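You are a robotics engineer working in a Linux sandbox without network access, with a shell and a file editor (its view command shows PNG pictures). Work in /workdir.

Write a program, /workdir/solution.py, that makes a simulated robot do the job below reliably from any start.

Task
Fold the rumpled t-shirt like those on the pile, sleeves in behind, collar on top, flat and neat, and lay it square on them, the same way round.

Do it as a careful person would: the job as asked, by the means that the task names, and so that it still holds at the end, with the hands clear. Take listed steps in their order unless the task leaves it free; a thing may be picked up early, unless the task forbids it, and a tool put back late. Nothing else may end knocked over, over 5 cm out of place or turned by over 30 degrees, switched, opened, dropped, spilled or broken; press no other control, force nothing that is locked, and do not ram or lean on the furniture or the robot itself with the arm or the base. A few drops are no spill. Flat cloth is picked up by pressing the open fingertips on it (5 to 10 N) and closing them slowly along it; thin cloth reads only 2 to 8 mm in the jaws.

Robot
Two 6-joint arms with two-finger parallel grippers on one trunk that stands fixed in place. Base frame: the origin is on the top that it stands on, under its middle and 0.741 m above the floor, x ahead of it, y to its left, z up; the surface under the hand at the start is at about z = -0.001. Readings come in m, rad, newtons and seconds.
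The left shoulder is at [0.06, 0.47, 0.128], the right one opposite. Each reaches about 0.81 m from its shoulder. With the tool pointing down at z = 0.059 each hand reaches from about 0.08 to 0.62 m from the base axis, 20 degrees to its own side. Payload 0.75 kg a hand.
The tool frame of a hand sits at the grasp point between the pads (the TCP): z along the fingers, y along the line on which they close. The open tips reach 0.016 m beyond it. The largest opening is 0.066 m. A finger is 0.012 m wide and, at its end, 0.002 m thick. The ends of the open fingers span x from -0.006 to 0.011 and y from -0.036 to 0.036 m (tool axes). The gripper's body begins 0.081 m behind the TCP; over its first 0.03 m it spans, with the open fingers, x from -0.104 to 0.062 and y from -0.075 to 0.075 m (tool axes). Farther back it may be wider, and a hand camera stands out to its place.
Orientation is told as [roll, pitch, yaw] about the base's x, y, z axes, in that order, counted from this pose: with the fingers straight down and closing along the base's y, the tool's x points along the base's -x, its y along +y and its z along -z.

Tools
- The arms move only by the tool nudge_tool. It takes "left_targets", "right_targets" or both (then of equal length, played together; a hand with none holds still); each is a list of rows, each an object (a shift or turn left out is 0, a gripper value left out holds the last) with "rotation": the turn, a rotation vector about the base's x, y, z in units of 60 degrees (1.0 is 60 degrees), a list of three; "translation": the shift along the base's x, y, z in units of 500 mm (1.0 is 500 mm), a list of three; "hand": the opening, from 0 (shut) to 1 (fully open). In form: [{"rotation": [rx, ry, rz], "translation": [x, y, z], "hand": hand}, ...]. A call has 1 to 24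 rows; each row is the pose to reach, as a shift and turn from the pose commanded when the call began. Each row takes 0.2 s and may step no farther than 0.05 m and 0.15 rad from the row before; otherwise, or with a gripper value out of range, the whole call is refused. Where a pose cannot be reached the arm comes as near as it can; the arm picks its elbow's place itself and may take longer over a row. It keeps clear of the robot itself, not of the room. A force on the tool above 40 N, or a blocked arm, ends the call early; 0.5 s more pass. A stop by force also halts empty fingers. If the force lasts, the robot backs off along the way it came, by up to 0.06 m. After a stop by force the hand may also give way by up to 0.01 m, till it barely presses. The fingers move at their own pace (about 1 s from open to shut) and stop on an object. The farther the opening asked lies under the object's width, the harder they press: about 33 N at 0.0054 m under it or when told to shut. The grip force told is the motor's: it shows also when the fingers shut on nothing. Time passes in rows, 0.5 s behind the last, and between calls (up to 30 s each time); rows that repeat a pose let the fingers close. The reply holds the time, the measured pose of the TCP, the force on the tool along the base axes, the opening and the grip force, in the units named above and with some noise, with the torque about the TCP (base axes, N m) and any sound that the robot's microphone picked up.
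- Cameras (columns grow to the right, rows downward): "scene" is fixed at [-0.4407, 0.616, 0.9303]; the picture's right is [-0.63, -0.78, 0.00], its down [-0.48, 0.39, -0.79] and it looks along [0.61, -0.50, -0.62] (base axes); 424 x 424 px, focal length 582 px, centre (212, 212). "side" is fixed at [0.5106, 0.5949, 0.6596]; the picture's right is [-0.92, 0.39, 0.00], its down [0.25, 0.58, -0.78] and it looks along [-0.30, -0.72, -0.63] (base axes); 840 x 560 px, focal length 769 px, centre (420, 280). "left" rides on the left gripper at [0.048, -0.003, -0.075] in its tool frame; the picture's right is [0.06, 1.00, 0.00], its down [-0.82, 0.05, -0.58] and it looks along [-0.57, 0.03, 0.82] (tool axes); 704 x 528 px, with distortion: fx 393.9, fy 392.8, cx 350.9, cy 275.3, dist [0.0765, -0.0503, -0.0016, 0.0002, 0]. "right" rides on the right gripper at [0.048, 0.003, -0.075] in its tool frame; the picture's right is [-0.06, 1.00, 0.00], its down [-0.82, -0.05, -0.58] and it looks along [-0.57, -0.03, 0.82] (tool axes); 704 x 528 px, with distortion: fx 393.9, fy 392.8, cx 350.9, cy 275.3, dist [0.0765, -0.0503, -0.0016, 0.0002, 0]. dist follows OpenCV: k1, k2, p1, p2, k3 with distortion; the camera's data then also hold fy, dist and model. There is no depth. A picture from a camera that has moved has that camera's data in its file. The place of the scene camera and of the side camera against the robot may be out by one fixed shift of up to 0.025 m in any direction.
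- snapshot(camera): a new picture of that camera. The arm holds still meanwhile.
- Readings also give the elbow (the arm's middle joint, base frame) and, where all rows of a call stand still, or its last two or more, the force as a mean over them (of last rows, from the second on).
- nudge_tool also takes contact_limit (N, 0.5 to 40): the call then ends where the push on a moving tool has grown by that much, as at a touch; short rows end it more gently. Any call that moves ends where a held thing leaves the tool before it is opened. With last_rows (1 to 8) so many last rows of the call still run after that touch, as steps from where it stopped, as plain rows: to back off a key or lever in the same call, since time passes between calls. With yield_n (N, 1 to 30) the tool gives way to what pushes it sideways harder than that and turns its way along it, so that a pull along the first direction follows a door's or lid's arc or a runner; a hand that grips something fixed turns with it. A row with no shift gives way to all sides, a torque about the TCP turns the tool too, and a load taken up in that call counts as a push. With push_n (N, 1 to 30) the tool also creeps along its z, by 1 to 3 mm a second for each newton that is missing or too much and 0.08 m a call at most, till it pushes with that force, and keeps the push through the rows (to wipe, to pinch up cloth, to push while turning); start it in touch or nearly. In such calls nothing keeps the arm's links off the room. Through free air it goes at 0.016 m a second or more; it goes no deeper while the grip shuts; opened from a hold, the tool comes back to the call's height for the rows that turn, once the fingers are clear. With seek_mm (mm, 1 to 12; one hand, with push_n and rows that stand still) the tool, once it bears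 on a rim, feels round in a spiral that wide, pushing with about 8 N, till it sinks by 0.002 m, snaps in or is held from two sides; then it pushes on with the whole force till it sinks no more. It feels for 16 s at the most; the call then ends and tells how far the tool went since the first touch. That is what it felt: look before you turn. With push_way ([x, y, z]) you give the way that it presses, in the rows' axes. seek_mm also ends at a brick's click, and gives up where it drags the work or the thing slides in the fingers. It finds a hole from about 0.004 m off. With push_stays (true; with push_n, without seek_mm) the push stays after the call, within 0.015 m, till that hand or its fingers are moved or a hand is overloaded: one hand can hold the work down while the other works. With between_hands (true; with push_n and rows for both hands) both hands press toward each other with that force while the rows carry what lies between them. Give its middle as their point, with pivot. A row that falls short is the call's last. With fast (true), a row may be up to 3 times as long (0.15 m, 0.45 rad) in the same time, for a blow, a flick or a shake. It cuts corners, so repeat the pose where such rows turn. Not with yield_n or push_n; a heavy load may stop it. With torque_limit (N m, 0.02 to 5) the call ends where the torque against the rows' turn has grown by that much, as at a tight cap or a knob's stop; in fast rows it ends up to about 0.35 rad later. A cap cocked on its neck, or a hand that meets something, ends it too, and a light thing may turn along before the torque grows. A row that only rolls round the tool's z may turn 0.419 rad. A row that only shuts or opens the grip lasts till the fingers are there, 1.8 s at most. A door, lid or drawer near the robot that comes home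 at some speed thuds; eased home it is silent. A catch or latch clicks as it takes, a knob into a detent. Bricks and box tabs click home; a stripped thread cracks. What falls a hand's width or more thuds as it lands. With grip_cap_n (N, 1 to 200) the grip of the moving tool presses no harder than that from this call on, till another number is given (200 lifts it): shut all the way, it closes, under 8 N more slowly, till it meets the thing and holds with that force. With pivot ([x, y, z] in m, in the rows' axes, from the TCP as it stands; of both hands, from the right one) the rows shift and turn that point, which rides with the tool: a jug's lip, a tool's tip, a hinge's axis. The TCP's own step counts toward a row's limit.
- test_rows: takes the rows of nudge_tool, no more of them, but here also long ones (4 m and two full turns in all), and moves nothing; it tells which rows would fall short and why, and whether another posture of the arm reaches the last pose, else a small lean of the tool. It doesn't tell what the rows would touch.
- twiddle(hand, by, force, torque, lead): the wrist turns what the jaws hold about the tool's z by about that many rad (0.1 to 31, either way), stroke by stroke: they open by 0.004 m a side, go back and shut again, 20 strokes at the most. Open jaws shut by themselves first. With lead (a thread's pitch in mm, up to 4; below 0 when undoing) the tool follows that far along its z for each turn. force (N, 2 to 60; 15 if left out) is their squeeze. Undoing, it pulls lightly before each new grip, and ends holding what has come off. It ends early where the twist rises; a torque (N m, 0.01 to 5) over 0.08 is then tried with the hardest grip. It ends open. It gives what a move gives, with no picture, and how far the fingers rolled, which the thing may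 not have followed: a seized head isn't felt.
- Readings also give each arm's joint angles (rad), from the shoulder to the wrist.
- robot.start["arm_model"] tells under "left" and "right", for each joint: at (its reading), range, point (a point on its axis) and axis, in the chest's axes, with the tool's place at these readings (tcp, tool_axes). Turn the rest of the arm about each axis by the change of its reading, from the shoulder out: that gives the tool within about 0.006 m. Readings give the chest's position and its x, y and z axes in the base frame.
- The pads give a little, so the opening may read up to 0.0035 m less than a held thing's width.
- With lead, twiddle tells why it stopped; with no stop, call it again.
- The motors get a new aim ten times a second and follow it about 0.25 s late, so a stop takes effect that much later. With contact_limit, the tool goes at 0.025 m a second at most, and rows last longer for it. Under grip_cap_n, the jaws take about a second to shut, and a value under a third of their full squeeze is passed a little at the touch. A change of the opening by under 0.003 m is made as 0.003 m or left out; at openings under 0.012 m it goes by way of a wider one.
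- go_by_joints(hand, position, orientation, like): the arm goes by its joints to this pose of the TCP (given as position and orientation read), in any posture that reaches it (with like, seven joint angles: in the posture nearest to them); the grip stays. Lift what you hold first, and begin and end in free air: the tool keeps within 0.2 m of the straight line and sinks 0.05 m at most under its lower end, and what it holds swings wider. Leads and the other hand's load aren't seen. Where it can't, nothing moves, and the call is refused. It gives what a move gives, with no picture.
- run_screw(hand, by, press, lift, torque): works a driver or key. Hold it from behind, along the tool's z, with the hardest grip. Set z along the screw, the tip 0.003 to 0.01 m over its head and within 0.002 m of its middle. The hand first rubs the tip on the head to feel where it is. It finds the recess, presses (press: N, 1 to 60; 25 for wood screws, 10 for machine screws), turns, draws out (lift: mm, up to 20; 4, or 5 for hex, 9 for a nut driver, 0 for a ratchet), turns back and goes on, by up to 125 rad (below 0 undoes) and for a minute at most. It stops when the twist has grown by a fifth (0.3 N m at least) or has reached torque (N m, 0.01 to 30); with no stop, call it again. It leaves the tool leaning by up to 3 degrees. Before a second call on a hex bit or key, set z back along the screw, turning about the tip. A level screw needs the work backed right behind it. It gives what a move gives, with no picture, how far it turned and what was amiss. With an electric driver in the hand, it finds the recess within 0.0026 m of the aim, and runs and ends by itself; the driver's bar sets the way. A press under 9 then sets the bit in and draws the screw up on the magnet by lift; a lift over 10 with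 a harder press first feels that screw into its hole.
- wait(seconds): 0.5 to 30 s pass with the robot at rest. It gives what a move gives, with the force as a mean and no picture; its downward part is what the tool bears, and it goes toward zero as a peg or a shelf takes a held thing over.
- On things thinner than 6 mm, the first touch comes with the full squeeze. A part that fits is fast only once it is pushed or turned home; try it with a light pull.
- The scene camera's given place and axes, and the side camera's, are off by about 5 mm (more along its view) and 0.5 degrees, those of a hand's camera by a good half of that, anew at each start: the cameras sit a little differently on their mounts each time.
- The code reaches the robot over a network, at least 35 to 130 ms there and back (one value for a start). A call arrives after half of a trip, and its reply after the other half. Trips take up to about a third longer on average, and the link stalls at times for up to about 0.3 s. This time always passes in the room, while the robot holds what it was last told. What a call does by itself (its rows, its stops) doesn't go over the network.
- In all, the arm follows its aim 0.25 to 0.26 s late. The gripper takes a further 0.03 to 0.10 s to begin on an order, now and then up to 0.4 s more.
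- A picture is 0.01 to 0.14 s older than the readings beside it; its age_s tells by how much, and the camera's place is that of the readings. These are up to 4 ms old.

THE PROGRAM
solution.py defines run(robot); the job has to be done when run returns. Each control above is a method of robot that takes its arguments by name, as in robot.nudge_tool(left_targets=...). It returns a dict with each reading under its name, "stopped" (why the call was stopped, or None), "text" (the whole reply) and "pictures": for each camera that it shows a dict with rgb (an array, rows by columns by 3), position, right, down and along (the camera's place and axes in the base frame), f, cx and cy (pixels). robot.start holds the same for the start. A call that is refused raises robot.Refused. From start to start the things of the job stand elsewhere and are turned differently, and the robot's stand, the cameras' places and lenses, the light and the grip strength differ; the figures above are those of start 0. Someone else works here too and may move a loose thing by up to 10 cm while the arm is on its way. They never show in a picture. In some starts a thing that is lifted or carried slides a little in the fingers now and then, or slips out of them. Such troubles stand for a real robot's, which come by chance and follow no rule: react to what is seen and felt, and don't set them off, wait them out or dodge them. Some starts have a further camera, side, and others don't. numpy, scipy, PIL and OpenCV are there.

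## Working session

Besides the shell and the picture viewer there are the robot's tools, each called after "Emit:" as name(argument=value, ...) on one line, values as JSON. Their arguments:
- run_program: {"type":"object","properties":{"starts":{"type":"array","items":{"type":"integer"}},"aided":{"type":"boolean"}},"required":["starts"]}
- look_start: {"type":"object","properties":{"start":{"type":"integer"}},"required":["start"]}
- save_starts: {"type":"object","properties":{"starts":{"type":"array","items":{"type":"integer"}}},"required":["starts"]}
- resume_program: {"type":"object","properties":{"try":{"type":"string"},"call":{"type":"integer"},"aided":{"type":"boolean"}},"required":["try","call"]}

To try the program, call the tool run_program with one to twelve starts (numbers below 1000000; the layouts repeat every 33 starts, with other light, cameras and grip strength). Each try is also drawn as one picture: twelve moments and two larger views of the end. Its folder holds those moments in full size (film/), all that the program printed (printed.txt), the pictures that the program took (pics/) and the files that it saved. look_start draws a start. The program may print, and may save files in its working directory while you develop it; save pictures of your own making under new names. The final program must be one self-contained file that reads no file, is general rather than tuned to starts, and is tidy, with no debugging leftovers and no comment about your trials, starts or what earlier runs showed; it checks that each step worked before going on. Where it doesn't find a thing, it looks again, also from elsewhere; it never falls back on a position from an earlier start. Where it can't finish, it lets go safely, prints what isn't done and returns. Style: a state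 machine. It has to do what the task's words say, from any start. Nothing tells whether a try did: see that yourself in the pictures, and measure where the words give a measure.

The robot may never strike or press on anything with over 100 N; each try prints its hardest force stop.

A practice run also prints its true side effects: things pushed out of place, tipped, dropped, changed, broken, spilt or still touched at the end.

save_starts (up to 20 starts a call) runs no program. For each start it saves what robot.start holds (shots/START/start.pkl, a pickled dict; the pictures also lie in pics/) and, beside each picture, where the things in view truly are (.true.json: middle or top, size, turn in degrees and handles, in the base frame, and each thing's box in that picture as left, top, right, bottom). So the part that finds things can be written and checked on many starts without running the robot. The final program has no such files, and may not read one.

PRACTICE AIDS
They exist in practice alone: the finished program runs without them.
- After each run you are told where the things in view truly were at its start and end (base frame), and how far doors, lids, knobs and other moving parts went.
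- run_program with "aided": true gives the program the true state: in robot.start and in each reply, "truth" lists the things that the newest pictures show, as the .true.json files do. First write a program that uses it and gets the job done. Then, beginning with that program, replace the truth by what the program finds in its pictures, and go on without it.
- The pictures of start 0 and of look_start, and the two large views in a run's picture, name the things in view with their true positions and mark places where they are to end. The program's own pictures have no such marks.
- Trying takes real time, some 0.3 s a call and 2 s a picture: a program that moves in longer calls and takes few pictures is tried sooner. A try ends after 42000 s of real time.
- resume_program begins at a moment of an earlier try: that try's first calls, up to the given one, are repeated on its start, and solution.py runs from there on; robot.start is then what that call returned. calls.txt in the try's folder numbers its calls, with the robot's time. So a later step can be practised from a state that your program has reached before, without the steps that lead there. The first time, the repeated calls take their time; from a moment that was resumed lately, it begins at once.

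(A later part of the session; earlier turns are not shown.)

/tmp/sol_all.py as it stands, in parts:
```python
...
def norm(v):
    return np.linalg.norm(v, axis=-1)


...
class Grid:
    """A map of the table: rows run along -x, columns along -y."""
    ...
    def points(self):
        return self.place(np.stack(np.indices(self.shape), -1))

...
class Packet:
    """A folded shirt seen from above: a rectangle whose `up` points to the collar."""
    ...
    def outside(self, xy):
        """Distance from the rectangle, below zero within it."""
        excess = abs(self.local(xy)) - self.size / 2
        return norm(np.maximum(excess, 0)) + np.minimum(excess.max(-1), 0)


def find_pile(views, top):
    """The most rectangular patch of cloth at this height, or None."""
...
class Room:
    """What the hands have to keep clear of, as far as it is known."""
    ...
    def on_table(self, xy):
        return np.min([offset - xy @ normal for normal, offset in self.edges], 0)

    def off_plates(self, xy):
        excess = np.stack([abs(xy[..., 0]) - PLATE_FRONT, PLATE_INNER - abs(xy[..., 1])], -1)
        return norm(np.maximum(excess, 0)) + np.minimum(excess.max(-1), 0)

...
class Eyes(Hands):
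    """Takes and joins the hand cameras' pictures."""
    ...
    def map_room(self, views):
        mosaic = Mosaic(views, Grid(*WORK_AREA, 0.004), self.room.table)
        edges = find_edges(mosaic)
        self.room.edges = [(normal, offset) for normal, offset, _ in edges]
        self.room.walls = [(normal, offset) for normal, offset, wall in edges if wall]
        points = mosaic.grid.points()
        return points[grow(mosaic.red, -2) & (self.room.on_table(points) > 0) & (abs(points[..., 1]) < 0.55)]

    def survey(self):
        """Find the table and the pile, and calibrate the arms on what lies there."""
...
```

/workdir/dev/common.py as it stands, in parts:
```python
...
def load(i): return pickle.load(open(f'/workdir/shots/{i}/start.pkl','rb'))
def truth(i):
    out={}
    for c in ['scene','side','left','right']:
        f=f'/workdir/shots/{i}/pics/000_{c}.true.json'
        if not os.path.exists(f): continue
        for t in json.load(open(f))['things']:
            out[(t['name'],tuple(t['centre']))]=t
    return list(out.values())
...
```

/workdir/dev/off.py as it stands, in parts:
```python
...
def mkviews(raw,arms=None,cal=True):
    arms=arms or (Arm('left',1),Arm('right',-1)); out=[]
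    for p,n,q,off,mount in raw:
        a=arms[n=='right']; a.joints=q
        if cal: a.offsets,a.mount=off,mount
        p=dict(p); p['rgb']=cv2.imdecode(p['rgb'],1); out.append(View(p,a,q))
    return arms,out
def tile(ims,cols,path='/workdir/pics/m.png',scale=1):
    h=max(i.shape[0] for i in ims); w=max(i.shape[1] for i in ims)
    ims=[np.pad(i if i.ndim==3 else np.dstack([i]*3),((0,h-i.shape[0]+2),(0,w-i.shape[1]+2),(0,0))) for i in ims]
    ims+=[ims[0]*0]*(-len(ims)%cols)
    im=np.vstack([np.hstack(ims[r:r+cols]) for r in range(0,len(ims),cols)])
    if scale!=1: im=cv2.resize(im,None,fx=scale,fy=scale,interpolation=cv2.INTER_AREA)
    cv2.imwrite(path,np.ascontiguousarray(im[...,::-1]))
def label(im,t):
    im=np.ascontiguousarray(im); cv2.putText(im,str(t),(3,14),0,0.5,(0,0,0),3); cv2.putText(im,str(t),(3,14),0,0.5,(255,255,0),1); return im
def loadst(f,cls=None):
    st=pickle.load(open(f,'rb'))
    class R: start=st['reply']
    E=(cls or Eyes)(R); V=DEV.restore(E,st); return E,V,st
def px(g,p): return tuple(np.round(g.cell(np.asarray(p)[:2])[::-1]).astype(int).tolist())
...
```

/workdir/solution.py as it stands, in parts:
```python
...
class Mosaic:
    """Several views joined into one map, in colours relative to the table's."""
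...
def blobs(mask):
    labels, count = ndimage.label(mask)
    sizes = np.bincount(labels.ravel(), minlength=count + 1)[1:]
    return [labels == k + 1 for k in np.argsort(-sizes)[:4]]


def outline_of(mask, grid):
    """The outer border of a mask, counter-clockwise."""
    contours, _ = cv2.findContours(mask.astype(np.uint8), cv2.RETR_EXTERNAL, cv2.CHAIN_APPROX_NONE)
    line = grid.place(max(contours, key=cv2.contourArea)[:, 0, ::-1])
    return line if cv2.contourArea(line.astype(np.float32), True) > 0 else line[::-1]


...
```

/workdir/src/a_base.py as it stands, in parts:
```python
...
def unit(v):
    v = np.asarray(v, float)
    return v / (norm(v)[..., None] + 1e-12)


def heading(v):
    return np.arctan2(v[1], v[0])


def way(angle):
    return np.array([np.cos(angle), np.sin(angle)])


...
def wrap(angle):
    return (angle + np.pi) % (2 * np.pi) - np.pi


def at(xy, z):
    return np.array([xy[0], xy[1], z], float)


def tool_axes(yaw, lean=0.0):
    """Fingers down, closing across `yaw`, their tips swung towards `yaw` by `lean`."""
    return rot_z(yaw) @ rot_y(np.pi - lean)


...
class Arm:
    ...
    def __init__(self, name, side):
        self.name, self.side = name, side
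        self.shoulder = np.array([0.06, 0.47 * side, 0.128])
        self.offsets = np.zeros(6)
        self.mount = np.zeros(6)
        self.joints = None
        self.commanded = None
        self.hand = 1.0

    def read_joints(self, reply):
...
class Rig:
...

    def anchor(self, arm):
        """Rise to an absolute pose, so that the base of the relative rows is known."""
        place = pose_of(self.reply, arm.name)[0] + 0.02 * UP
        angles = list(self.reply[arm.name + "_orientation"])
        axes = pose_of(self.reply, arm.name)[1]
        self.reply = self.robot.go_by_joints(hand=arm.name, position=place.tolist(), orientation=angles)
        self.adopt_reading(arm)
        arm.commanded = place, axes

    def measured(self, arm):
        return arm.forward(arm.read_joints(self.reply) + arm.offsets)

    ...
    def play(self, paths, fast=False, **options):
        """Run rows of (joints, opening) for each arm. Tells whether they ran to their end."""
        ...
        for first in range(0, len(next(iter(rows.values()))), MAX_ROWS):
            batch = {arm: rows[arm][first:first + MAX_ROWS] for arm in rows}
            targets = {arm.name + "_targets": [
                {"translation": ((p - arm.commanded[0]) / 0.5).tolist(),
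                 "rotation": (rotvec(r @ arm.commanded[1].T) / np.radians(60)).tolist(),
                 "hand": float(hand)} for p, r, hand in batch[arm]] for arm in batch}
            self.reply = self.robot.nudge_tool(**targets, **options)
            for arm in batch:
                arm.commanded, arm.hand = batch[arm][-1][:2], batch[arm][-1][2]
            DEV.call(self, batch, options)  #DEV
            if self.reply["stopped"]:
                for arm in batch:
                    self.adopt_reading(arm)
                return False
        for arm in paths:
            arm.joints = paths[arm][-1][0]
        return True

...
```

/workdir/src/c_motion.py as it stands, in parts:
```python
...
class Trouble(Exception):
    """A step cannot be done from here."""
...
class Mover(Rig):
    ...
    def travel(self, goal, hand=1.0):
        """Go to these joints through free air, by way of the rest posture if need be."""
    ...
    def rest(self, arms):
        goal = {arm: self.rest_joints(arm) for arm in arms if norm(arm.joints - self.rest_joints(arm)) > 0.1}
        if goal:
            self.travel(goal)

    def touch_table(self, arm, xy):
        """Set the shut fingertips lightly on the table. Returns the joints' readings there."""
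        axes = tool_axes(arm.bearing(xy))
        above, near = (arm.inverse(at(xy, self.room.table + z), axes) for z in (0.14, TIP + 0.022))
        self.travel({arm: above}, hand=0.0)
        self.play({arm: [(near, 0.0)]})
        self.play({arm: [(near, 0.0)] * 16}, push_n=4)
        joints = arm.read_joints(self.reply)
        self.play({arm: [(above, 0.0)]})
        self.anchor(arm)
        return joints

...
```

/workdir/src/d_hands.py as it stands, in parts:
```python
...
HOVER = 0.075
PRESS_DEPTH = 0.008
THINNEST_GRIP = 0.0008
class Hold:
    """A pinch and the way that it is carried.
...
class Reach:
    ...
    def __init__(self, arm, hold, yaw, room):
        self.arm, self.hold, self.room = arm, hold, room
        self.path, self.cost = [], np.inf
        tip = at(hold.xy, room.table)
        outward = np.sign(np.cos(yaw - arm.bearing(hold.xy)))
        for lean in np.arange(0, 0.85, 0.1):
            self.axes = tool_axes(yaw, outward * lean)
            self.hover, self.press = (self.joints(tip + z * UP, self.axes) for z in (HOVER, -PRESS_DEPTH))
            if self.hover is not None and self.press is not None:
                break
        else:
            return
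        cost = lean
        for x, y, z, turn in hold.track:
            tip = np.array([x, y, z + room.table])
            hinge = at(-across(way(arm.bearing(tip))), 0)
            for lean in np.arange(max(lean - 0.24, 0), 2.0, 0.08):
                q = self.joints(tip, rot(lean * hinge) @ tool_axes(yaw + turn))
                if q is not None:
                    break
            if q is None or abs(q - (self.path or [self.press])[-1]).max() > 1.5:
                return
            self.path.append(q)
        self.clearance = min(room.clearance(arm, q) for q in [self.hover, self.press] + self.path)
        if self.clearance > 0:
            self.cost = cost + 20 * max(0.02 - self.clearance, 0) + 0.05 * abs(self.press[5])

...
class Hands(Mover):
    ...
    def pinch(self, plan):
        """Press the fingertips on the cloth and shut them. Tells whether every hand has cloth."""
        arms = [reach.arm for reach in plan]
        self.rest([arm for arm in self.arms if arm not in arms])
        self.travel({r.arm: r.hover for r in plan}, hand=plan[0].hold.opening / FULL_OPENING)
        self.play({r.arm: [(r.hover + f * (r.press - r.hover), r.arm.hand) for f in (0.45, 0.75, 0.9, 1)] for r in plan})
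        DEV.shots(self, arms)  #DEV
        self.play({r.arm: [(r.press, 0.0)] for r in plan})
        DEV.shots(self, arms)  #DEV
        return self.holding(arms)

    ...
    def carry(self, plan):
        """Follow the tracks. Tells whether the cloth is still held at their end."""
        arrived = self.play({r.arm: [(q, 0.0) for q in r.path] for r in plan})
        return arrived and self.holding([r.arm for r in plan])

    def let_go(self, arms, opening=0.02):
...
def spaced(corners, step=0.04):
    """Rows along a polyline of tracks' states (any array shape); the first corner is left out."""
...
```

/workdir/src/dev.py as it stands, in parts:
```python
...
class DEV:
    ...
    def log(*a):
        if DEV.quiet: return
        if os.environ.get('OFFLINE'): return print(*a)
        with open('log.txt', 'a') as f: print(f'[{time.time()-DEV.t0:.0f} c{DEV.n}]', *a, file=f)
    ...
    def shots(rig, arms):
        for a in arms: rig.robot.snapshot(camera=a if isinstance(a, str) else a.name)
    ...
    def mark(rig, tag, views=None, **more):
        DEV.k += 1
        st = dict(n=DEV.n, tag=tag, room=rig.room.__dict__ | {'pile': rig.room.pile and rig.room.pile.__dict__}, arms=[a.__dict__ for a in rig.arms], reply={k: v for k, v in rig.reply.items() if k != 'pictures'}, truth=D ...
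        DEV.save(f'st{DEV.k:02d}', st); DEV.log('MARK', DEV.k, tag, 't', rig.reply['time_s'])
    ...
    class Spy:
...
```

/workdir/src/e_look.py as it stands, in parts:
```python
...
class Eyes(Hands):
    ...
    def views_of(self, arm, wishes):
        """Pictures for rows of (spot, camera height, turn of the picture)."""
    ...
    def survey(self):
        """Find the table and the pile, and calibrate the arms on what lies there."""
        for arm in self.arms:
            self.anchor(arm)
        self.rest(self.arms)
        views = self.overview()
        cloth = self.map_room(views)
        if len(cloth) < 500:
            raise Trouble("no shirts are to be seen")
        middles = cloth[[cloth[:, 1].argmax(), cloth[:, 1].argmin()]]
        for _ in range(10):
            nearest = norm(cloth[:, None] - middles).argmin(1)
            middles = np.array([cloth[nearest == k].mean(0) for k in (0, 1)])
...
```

Emit:
run_program(starts=[25,26,28,29,30,31], aided=true)

```text
start 25: the program crashed; ended at 0 s after 1 calls; force stops 0; side effects: none; picture: runs/010_start25/film.png
truly, at the start (base frame, m): red t-shirt middle [0.12, -0.114, 0.019], its own corners (two of the hem, then the upper outer ends) [[0.171, -0.091, 0.001], [0.116, -0.119, -0.001], [0.089, -0.051, -0.001], [0.162, -0.229, -0.001]], the middle of its top edge [0.074, -0.148, -0.001], 22% lying open; folded red t-shirt middle [0.141, 0.171, 0.029], turned 75.0 degrees; folded red t-shirt middle [0.131, 0.175, 0.008], turned 72.0 degrees
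truly, at the end (base frame, m): red t-shirt middle [0.12, -0.114, 0.019], its own corners (two of the hem, then the upper outer ends) [[0.171, -0.091, 0.001], [0.116, -0.119, -0.001], [0.089, -0.051, -0.001], [0.162, -0.229, -0.001]], the middle of its top edge [0.074, -0.148, -0.001], 22% lying open; folded red t-shirt middle [0.141, 0.171, 0.029], turned 75.0 degrees; folded red t-shirt middle [0.131, 0.175, 0.008], turned 72.0 degrees
Traceback (most recent call last):
  File "solution.py", line 887, in run
    robot=DEV.Spy(robot); E=Eyes(robot); V=E.survey(); DEV.mark(E,'survey',V)
                                           ~~~~~~~~^^
  File "solution.py", line 854, in survey
    self.anchor(arm)
    ~~~~~~~~~~~^^^^^
  File "solution.py", line 217, in anchor
    self.reply = self.robot.go_by_joints(hand=arm.name, position=place.tolist(), orientation=angles)
                 ~~~~~~~~~~~~~~~~~~~~~~~^^^^^^^^^^^^^^^^^^^^^^^^^^^^^^^^^^^^^^^^^^^^^^^^^^^^^^^^^^^^
  File "solution.py", line 52, in f
    r = getattr(s._r, k)(**kw); DEV.n += 1; s._see(r); return r
Refused: it found no way there; nothing moved

start 26: the program ran to its end; ended at 95 s after 52 calls; force stops 0; side effects: none; picture: runs/010_start26/film.png
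truly, at the start (base frame, m): red t-shirt middle [0.206, -0.056, 0.02], its own corners (two of the hem, then the upper outer ends) [[0.158, -0.083, 0.002], [0.21, -0.049, 0.0], [0.244, -0.115, 0.0], [0.154, 0.056, 0.0]], the middle of its top edge [0.25, -0.017, 0.0], 22% lying open; folded red t-shirt middle [0.261, -0.314, 0.03], turned -117.0 degrees; folded red t-shirt middle [0.269, -0.311, 0.009], turned -120.0 degrees
truly, at the end (base frame, m): red t-shirt middle [0.206, -0.056, 0.02], its own corners (two of the hem, then the upper outer ends) [[0.158, -0.083, 0.002], [0.21, -0.049, 0.0], [0.244, -0.115, 0.0], [0.154, 0.056, 0.0]], the middle of its top edge [0.25, -0.017, 0.0], 22% lying open; folded red t-shirt middle [0.261, -0.314, 0.03], turned -117.0 degrees; folded red t-shirt middle [0.269, -0.311, 0.009], turned -120.0 degrees

start 28: the program ran to its end; ended at 96 s after 52 calls; force stops 0; side effects: none; picture: runs/010_start28/film.png
truly, at the start (base frame, m): red t-shirt middle [0.245, 0.22, 0.02], its own corners (two of the hem, then the upper outer ends) [[0.197, 0.192, 0.001], [0.248, 0.226, 0.0], [0.283, 0.161, -0.001], [0.19, 0.33, 0.0]], the middle of its top edge [0.287, 0.259, 0.0], 22% lying open; folded red t-shirt middle [0.246, -0.245, 0.029], turned -105.0 degrees; folded red t-shirt middle [0.256, -0.249, 0.008], turned -108.0 degrees
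truly, at the end (base frame, m): red t-shirt middle [0.245, 0.22, 0.02], its own corners (two of the hem, then the upper outer ends) [[0.197, 0.192, 0.001], [0.248, 0.226, 0.0], [0.283, 0.161, -0.001], [0.19, 0.33, 0.0]], the middle of its top edge [0.287, 0.259, 0.0], 22% lying open; folded red t-shirt middle [0.246, -0.245, 0.029], turned -105.0 degrees; folded red t-shirt middle [0.256, -0.249, 0.008], turned -108.0 degrees

start 29: the program ran to its end; ended at 91 s after 52 calls; force stops 0; side effects: none; picture: runs/010_start29/film.png
truly, at the start (base frame, m): red t-shirt middle [0.089, -0.139, 0.016], its own corners (two of the hem, then the upper outer ends) [[0.144, -0.133, -0.003], [0.083, -0.143, -0.004], [0.077, -0.07, -0.004], [0.095, -0.262, -0.004]], the middle of its top edge [0.035, -0.158, -0.004], 22% lying open; folded red t-shirt middle [0.186, 0.196, 0.026], turned 61.0 degrees; folded red t-shirt middle [0.177, 0.194, 0.005], turned 59.0 degrees
truly, at the end (base frame, m): red t-shirt middle [0.089, -0.139, 0.016], its own corners (two of the hem, then the upper outer ends) [[0.144, -0.133, -0.003], [0.083, -0.143, -0.004], [0.077, -0.07, -0.004], [0.095, -0.262, -0.004]], the middle of its top edge [0.035, -0.158, -0.004], 22% lying open; folded red t-shirt middle [0.186, 0.196, 0.026], turned 61.0 degrees; folded red t-shirt middle [0.177, 0.194, 0.005], turned 59.0 degrees

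start 30: the program ran to its end; ended at 94 s after 52 calls; force stops 0; side effects: none; picture: runs/010_start30/film.png
truly, at the start (base frame, m): red t-shirt middle [0.168, -0.042, 0.016], its own corners (two of the hem, then the upper outer ends) [[0.219, -0.021, -0.002], [0.164, -0.048, -0.004], [0.138, 0.021, -0.004], [0.207, -0.159, -0.004]], the middle of its top edge [0.121, -0.076, -0.004], 22% lying open; folded red t-shirt middle [0.127, 0.224, 0.026], turned 72.0 degrees; folded red t-shirt middle [0.118, 0.222, 0.005], turned 69.0 degrees
truly, at the end (base frame, m): red t-shirt middle [0.168, -0.042, 0.016], its own corners (two of the hem, then the upper outer ends) [[0.219, -0.021, -0.002], [0.164, -0.048, -0.004], [0.138, 0.021, -0.004], [0.207, -0.159, -0.004]], the middle of its top edge [0.121, -0.076, -0.004], 22% lying open; folded red t-shirt middle [0.127, 0.224, 0.026], turned 72.0 degrees; folded red t-shirt middle [0.118, 0.222, 0.005], turned 69.0 degrees

start 31: the program ran to its end; ended at 90 s after 52 calls; force stops 0; side effects: none; picture: runs/010_start31/film.png
truly, at the start (base frame, m): red t-shirt middle [0.184, -0.171, 0.019], its own corners (two of the hem, then the upper outer ends) [[0.24, -0.166, 0.0], [0.179, -0.176, -0.001], [0.174, -0.102, -0.001], [0.188, -0.294, -0.001]], the middle of its top edge [0.129, -0.189, -0.001], 22% lying open; cleaner bottle middle [0.494, 0.831, 0.045], turned 83.0 degrees; suede brush middle [0.419, 0.87, 0.014], turned 173.0 degrees
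truly, at the end (base frame, m): red t-shirt middle [0.184, -0.171, 0.019], its own corners (two of the hem, then the upper outer ends) [[0.24, -0.166, 0.0], [0.179, -0.176, -0.001], [0.174, -0.102, -0.001], [0.188, -0.294, -0.001]], the middle of its top edge [0.129, -0.189, -0.001], 22% lying open; folded red t-shirt middle [0.316, 0.055, 0.029], turned 84.0 degrees; folded red t-shirt middle [0.306, 0.053, 0.008], turned 82.0 degrees
```

```bash
cd /workdir/dev; cat > t5.py <<'E'
from off import *
for s in (15,16,21,25):
    st=pickle.load(open(f'../shots/{s}/start.pkl','rb')); print(s,st['left_position'],st['right_position'],st['right_orientation'])
L={}
for s in range(33):
    fs=sorted(glob.glob(f'../runs/*_start{s}/st01.pkl'))
    if fs:
        E,V,st=loadst(fs[-1]); r=E.room; T=st['truth']
    elif s<12:
        d=pickle.load(open(f'../runs/007_start{s}/survey.pkl','rb'))
        if s==0: print(type(d),[type(x) for x in d][:3])
        raw=d if isinstance(d,list) else (d['views'] if isinstance(d,dict) else d[0])
        arms,V=mkviews(raw)
        st=pickle.load(open(f'../shots/{s}/start.pkl','rb'))
        class R: start=st
        E=Eyes(R); E.map_room(V); r=E.room; r.pile=find_pile(V,0.035); T=None
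        for f in glob.glob(f'../shots/{s}/pics/*.true.json'):
            for t in json.load(open(f))['things']:
                if t['name']=='red t-shirt': T=t
    else: continue
    L[s]=(r.__dict__|{'pile':r.pile and r.pile.__dict__},T)
pickle.dump(L,open('layouts.pkl','wb'))
E
python3 t5.py | grep -v ^pile
cat >> off.py <<'E'
def layouts():
    out={}
    for s,(d,T) in pickle.load(open('/workdir/dev/layouts.pkl','rb')).items():
        r=Room(); r.__dict__.update(d)
        if d['pile']: r.pile=Packet.__new__(Packet); r.pile.__dict__.update(d['pile'])
        out[s]=(r,T)
    return out
def draw_room(r,g):
    P=g.points(); im=np.full(g.shape+(3,),235,'u1'); im[r.on_table(P)<0]=(150,120,90)
    for n,o in r.walls: im[P@n>o]=(60,60,60)
    im[r.off_plates(P)<0]=(150,150,190); im[norm(P)<0.05]=0
    for s in (1,-1): im[norm(P-[0.06,0.47*s])<0.09]=(70,70,110)
    if r.pile: im[r.pile.outside(P)<0]=(200,60,60); cv2.line(im,px(g,r.pile.centre),px(g,r.pile.centre+0.1*r.pile.up),(255,255,255),2)
    return im
E
python3 -c "
from off import *
g=Grid((-0.35,-0.55),(0.7,0.55),0.0045); ims=[]
for s,(r,T) in layouts().items():
    im=draw_room(r,g)
    if T: cv2.circle(im,px(g,T['centre']),20,(255,120,120),1); cv2.line(im,px(g,T['centre']),px(g,T['own_corners'][3]),(255,0,0))
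    if not r.pile: print('no pile',s)
    ims.append(label(im,s))
tile(ims,6)"
```

```text
15 [0.394, 0.4685, 0.2017] [0.3394, -0.4437, 0.3053] [-0.003, 0.019, -0.002]
16 [0.3503, 0.0329, 0.2124] [0.3186, -0.2709, 0.2638] [-0.014, 0.017, 0.001]
21 [0.2873, 0.0003, 0.2172] [0.2724, -0.3529, 0.3169] [-0.009, 0.016, 0.002]
25 [0.2872, -0.0047, 0.2199] [0.3203, -0.3725, 0.2735] [-0.005, 0.016, 0.003]
```

View /workdir/pics/m.png

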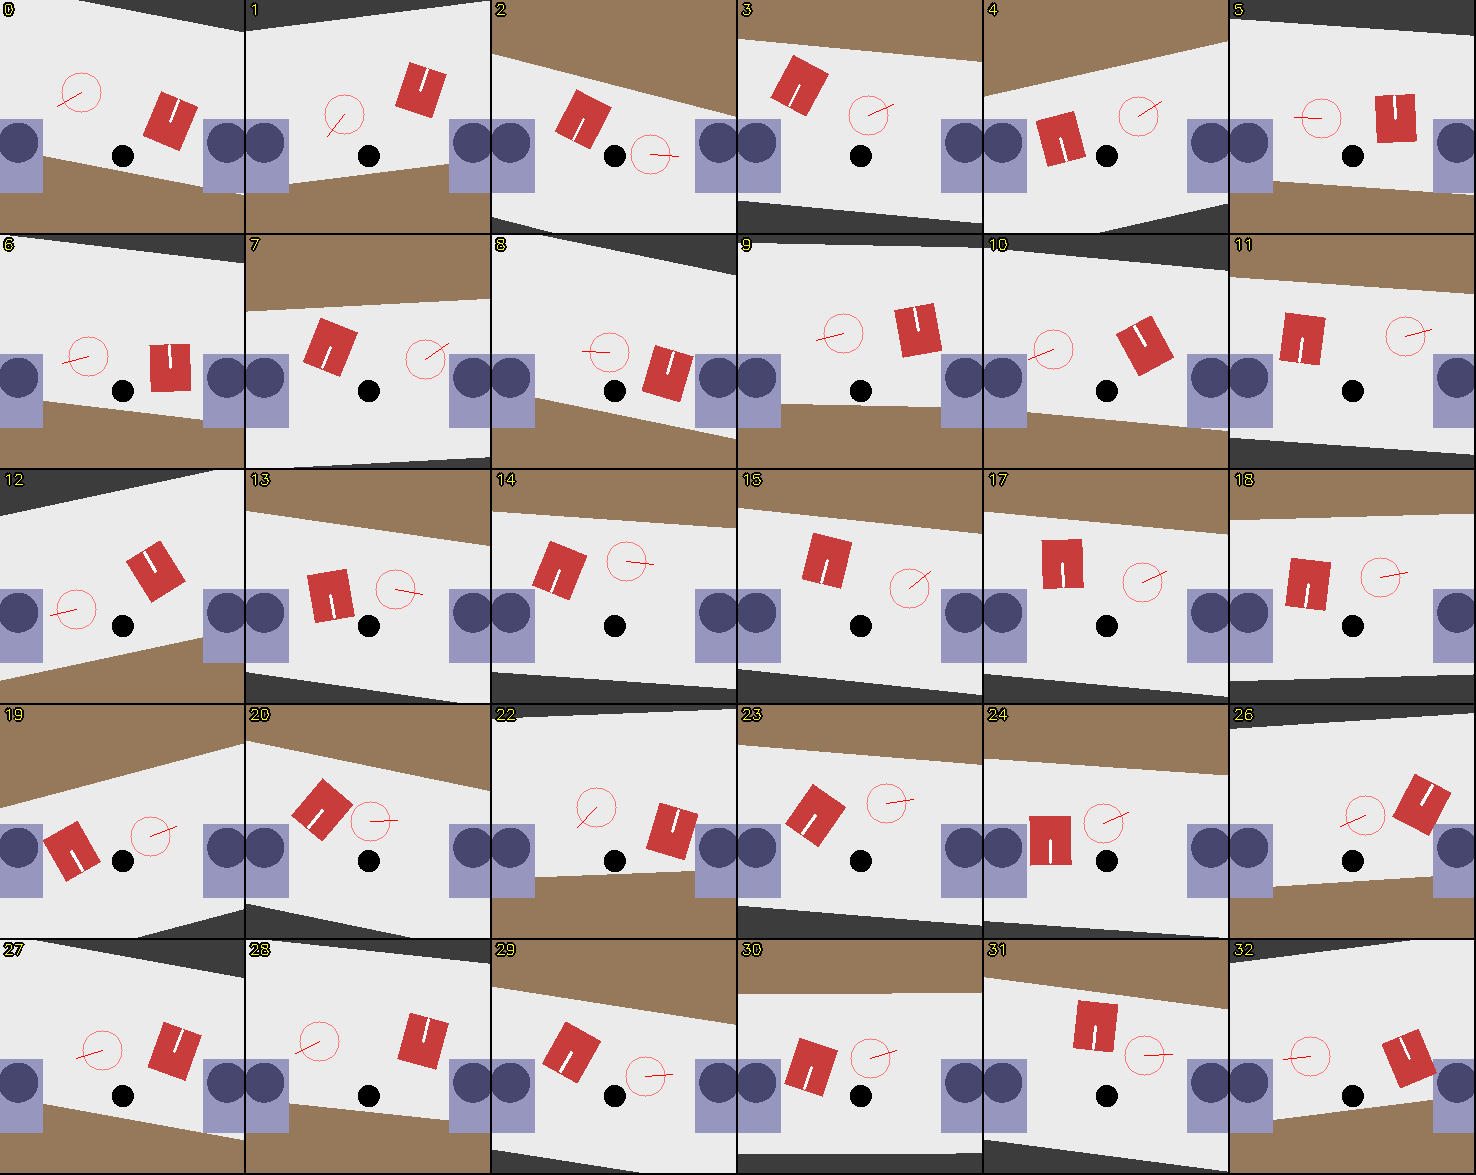

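```bash
cd /workdir; python3 - <<'E'
import re
def sub(f,a,b):
    s=open(f).read(); assert s.count(a)==1,(f,a,s.count(a)); open(f,'w').write(s.replace(a,b))
s=open('src/a_base.py').read()
i,j=s.index('    def anchor(self, arm):'),s.index('    def measured(self, arm):')
s=s[:i]+'''    def anchor(self, arm):
        """Command the present pose absolutely, so that the base of the relative rows is known."""
        place, axes = arm.commanded
        angles = Rotation.from_matrix(axes @ tool_axes(0.0).T).as_euler("xyz")
        try:
            self.reply = self.robot.go_by_joints(hand=arm.name, position=place.tolist(), orientation=angles.tolist())
        except self.robot.Refused:
            return
        arm.anchored = True

'''+s[j:]
s=s.replace("        self.commanded = None\n","        self.commanded = None\n        self.anchored = False\n")
s=s.replace("""                arm.commanded, arm.hand = batch[arm][-1][:2], batch[arm][-1][2]
""","""                arm.commanded, arm.hand = batch[arm][-1][:2], batch[arm][-1][2]
                arm.anchored &= "push_n" not in options
""")
open('src/a_base.py','w').write(s)
sub('src/c_motion.py',"""            self.travel(goal)

""","""            self.travel(goal)
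        for arm in arms:
            if not arm.anchored:
                self.anchor(arm)

""")
sub('src/c_motion.py',"        self.anchor(arm)\n        return joints","        return joints")
sub('src/e_look.py',"        for arm in self.arms:\n            self.anchor(arm)\n","")
sub('src/d_hands.py',"PRESS_DEPTH = 0.008","NEARLY_TOUCHING = 0.008\nPRESS = 5")
sub('src/d_hands.py',"(HOVER, -PRESS_DEPTH)","(HOVER, NEARLY_TOUCHING)")
sub('src/d_hands.py',"""        DEV.shots(self, arms)  #DEV
        self.play({r.arm: [(r.press, 0.0)] for r in plan})
""","""        self.play({r.arm: [(r.press, r.arm.hand)] * 6 + [(r.press, 0.0)] for r in plan}, push_n=PRESS, push_way=[0, 0, -1])
""")
E
cat > dev/ed.py <<'E'
def sub(f,a,b):
    f='/workdir/'+f; s=open(f).read(); assert s.count(a)==1,(f,a,s.count(a)); open(f,'w').write(s.replace(a,b))
def between(f,a,b,new):
    f='/workdir/'+f; s=open(f).read(); i=s.index(a); j=s.index(b,i+1) if b else len(s); open(f,'w').write(s[:i]+new+s[j:])
E
cat > dev/e7.py <<'E'
def look(E,c,tag):
    c=np.array(c); V=[]
    for a in E.arms:
        V+=E.views_of(a,[(c+[0.08,0.12*a.side],0.46,-0.6),(c+[-0.08,0.12*a.side],0.46,-0.6)])
    E.rest(E.arms); DEV.mark(E,tag,V); return V
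def do(E,options):
    for holds in options:
        plan=E.plan(holds)
        if plan: break
    else: DEV.log('no plan'); raise Trouble('no plan')
    DEV.log('pinch',E.pinch(plan)); DEV.log('carry',E.carry(plan)); E.let_go([r.arm for r in plan]); E.rest(E.arms)
def pair(a,b,states,cl=np.pi/2):
    S=spaced(states); out=[]
    for s,p in ((1,a),(-1,b)):
        out.append(Hold(p,states[0][3]+cl,np.array([[*(np.array([x,y])+s*w/2*way(t)),z,t-states[0][3]] for x,y,z,t,w in S])))
    return out
def lay(end,d,drop):
    end,d=np.array(end),np.array(d)
    return [at(end-(drop+0.08)*d,drop+0.04)]*4+[at(end-(drop-0.08)*d,drop-0.04),at(end-0.05*d,0.06),at(end,0.022)]
def run(robot):
    robot=DEV.Spy(robot); E=Eyes(robot); V=E.survey(); DEV.mark(E,'survey',V)
    if E.room.pile.up[0]<0: return
    T=DEV.truth; c=np.array(T['centre'][:2]); k=np.array(T['own_corners'][3][:2])
    g=Grid(c-0.2,c+0.2,0.002); L=outline_of(blobs(Mosaic(V,g,E.room.table+0.004).red_in_all)[0],g)
    d=unit(k-c); L=L[norm(L-k)<0.03]; k=L[(L@d).argmax()]; p=k-0.01*d
    t=wrap(np.pi/2-heading(d))
    do(E,([Hold(p,heading(d)+np.pi/2,spaced([[*p,0,0],[*(p-0.03*d),0.15,0],[0.25,0.1,0.54,t]]+[[*q,t] for q in lay([X,Y],[0,1],0.5)]))] for X,Y in ((0.36,0.42),(0.33,0.46),(0.3,0.5))))
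    look(E,[0.33,0.18],'strip')
    K=np.array(DEV.truth['own_corners'])[:,:2]; i=2; d=unit(K[3]-K[i]); a,b=K[3]-0.015*d,K[i]+0.015*d
    m=(a+b)/2; w=norm(a-b); t=heading(d); DEV.log('far',norm(K-K[3])); W=max(w,0.43)
    do(E,(pair(a,b,[[*m,0,t,w],[*m,0.1,t,w],[0.25,0.15,0.34,np.pi/2,W]]+[[*q,np.pi/2,W] for q in lay([X,0.15],[1,0],0.3)]) for X in (0.47,0.44,0.41)))
    look(E,[0.33,0.15],'sleeves')
    K=np.array(DEV.truth['own_corners'])[:,:2]; K=K[:2][np.argsort(-K[:2,1])]; c=np.array(DEV.truth['centre'][:2]); a,b=K+0.024*unit(c-K)
    m=(a+b)/2; w=norm(a-b); t=heading(a-b); W=0.275
    do(E,(pair(a,b,[[*m,0,t,w],[*(m+[0.05,0]),0.12,t,w],[0.27,0.18,0.44,np.pi/2,W]]+[[*q,np.pi/2,W] for q in lay([X,Y],[1,0],0.4)]) for X in (0.52,0.49,0.46) for Y in (0.16,0.2,0.24)))
    look(E,[0.3,0.18],'hem')
E
cat src/dev.py src/[a-z]_*.py dev/e7.py > solution.py
```

```text
(no output)
```

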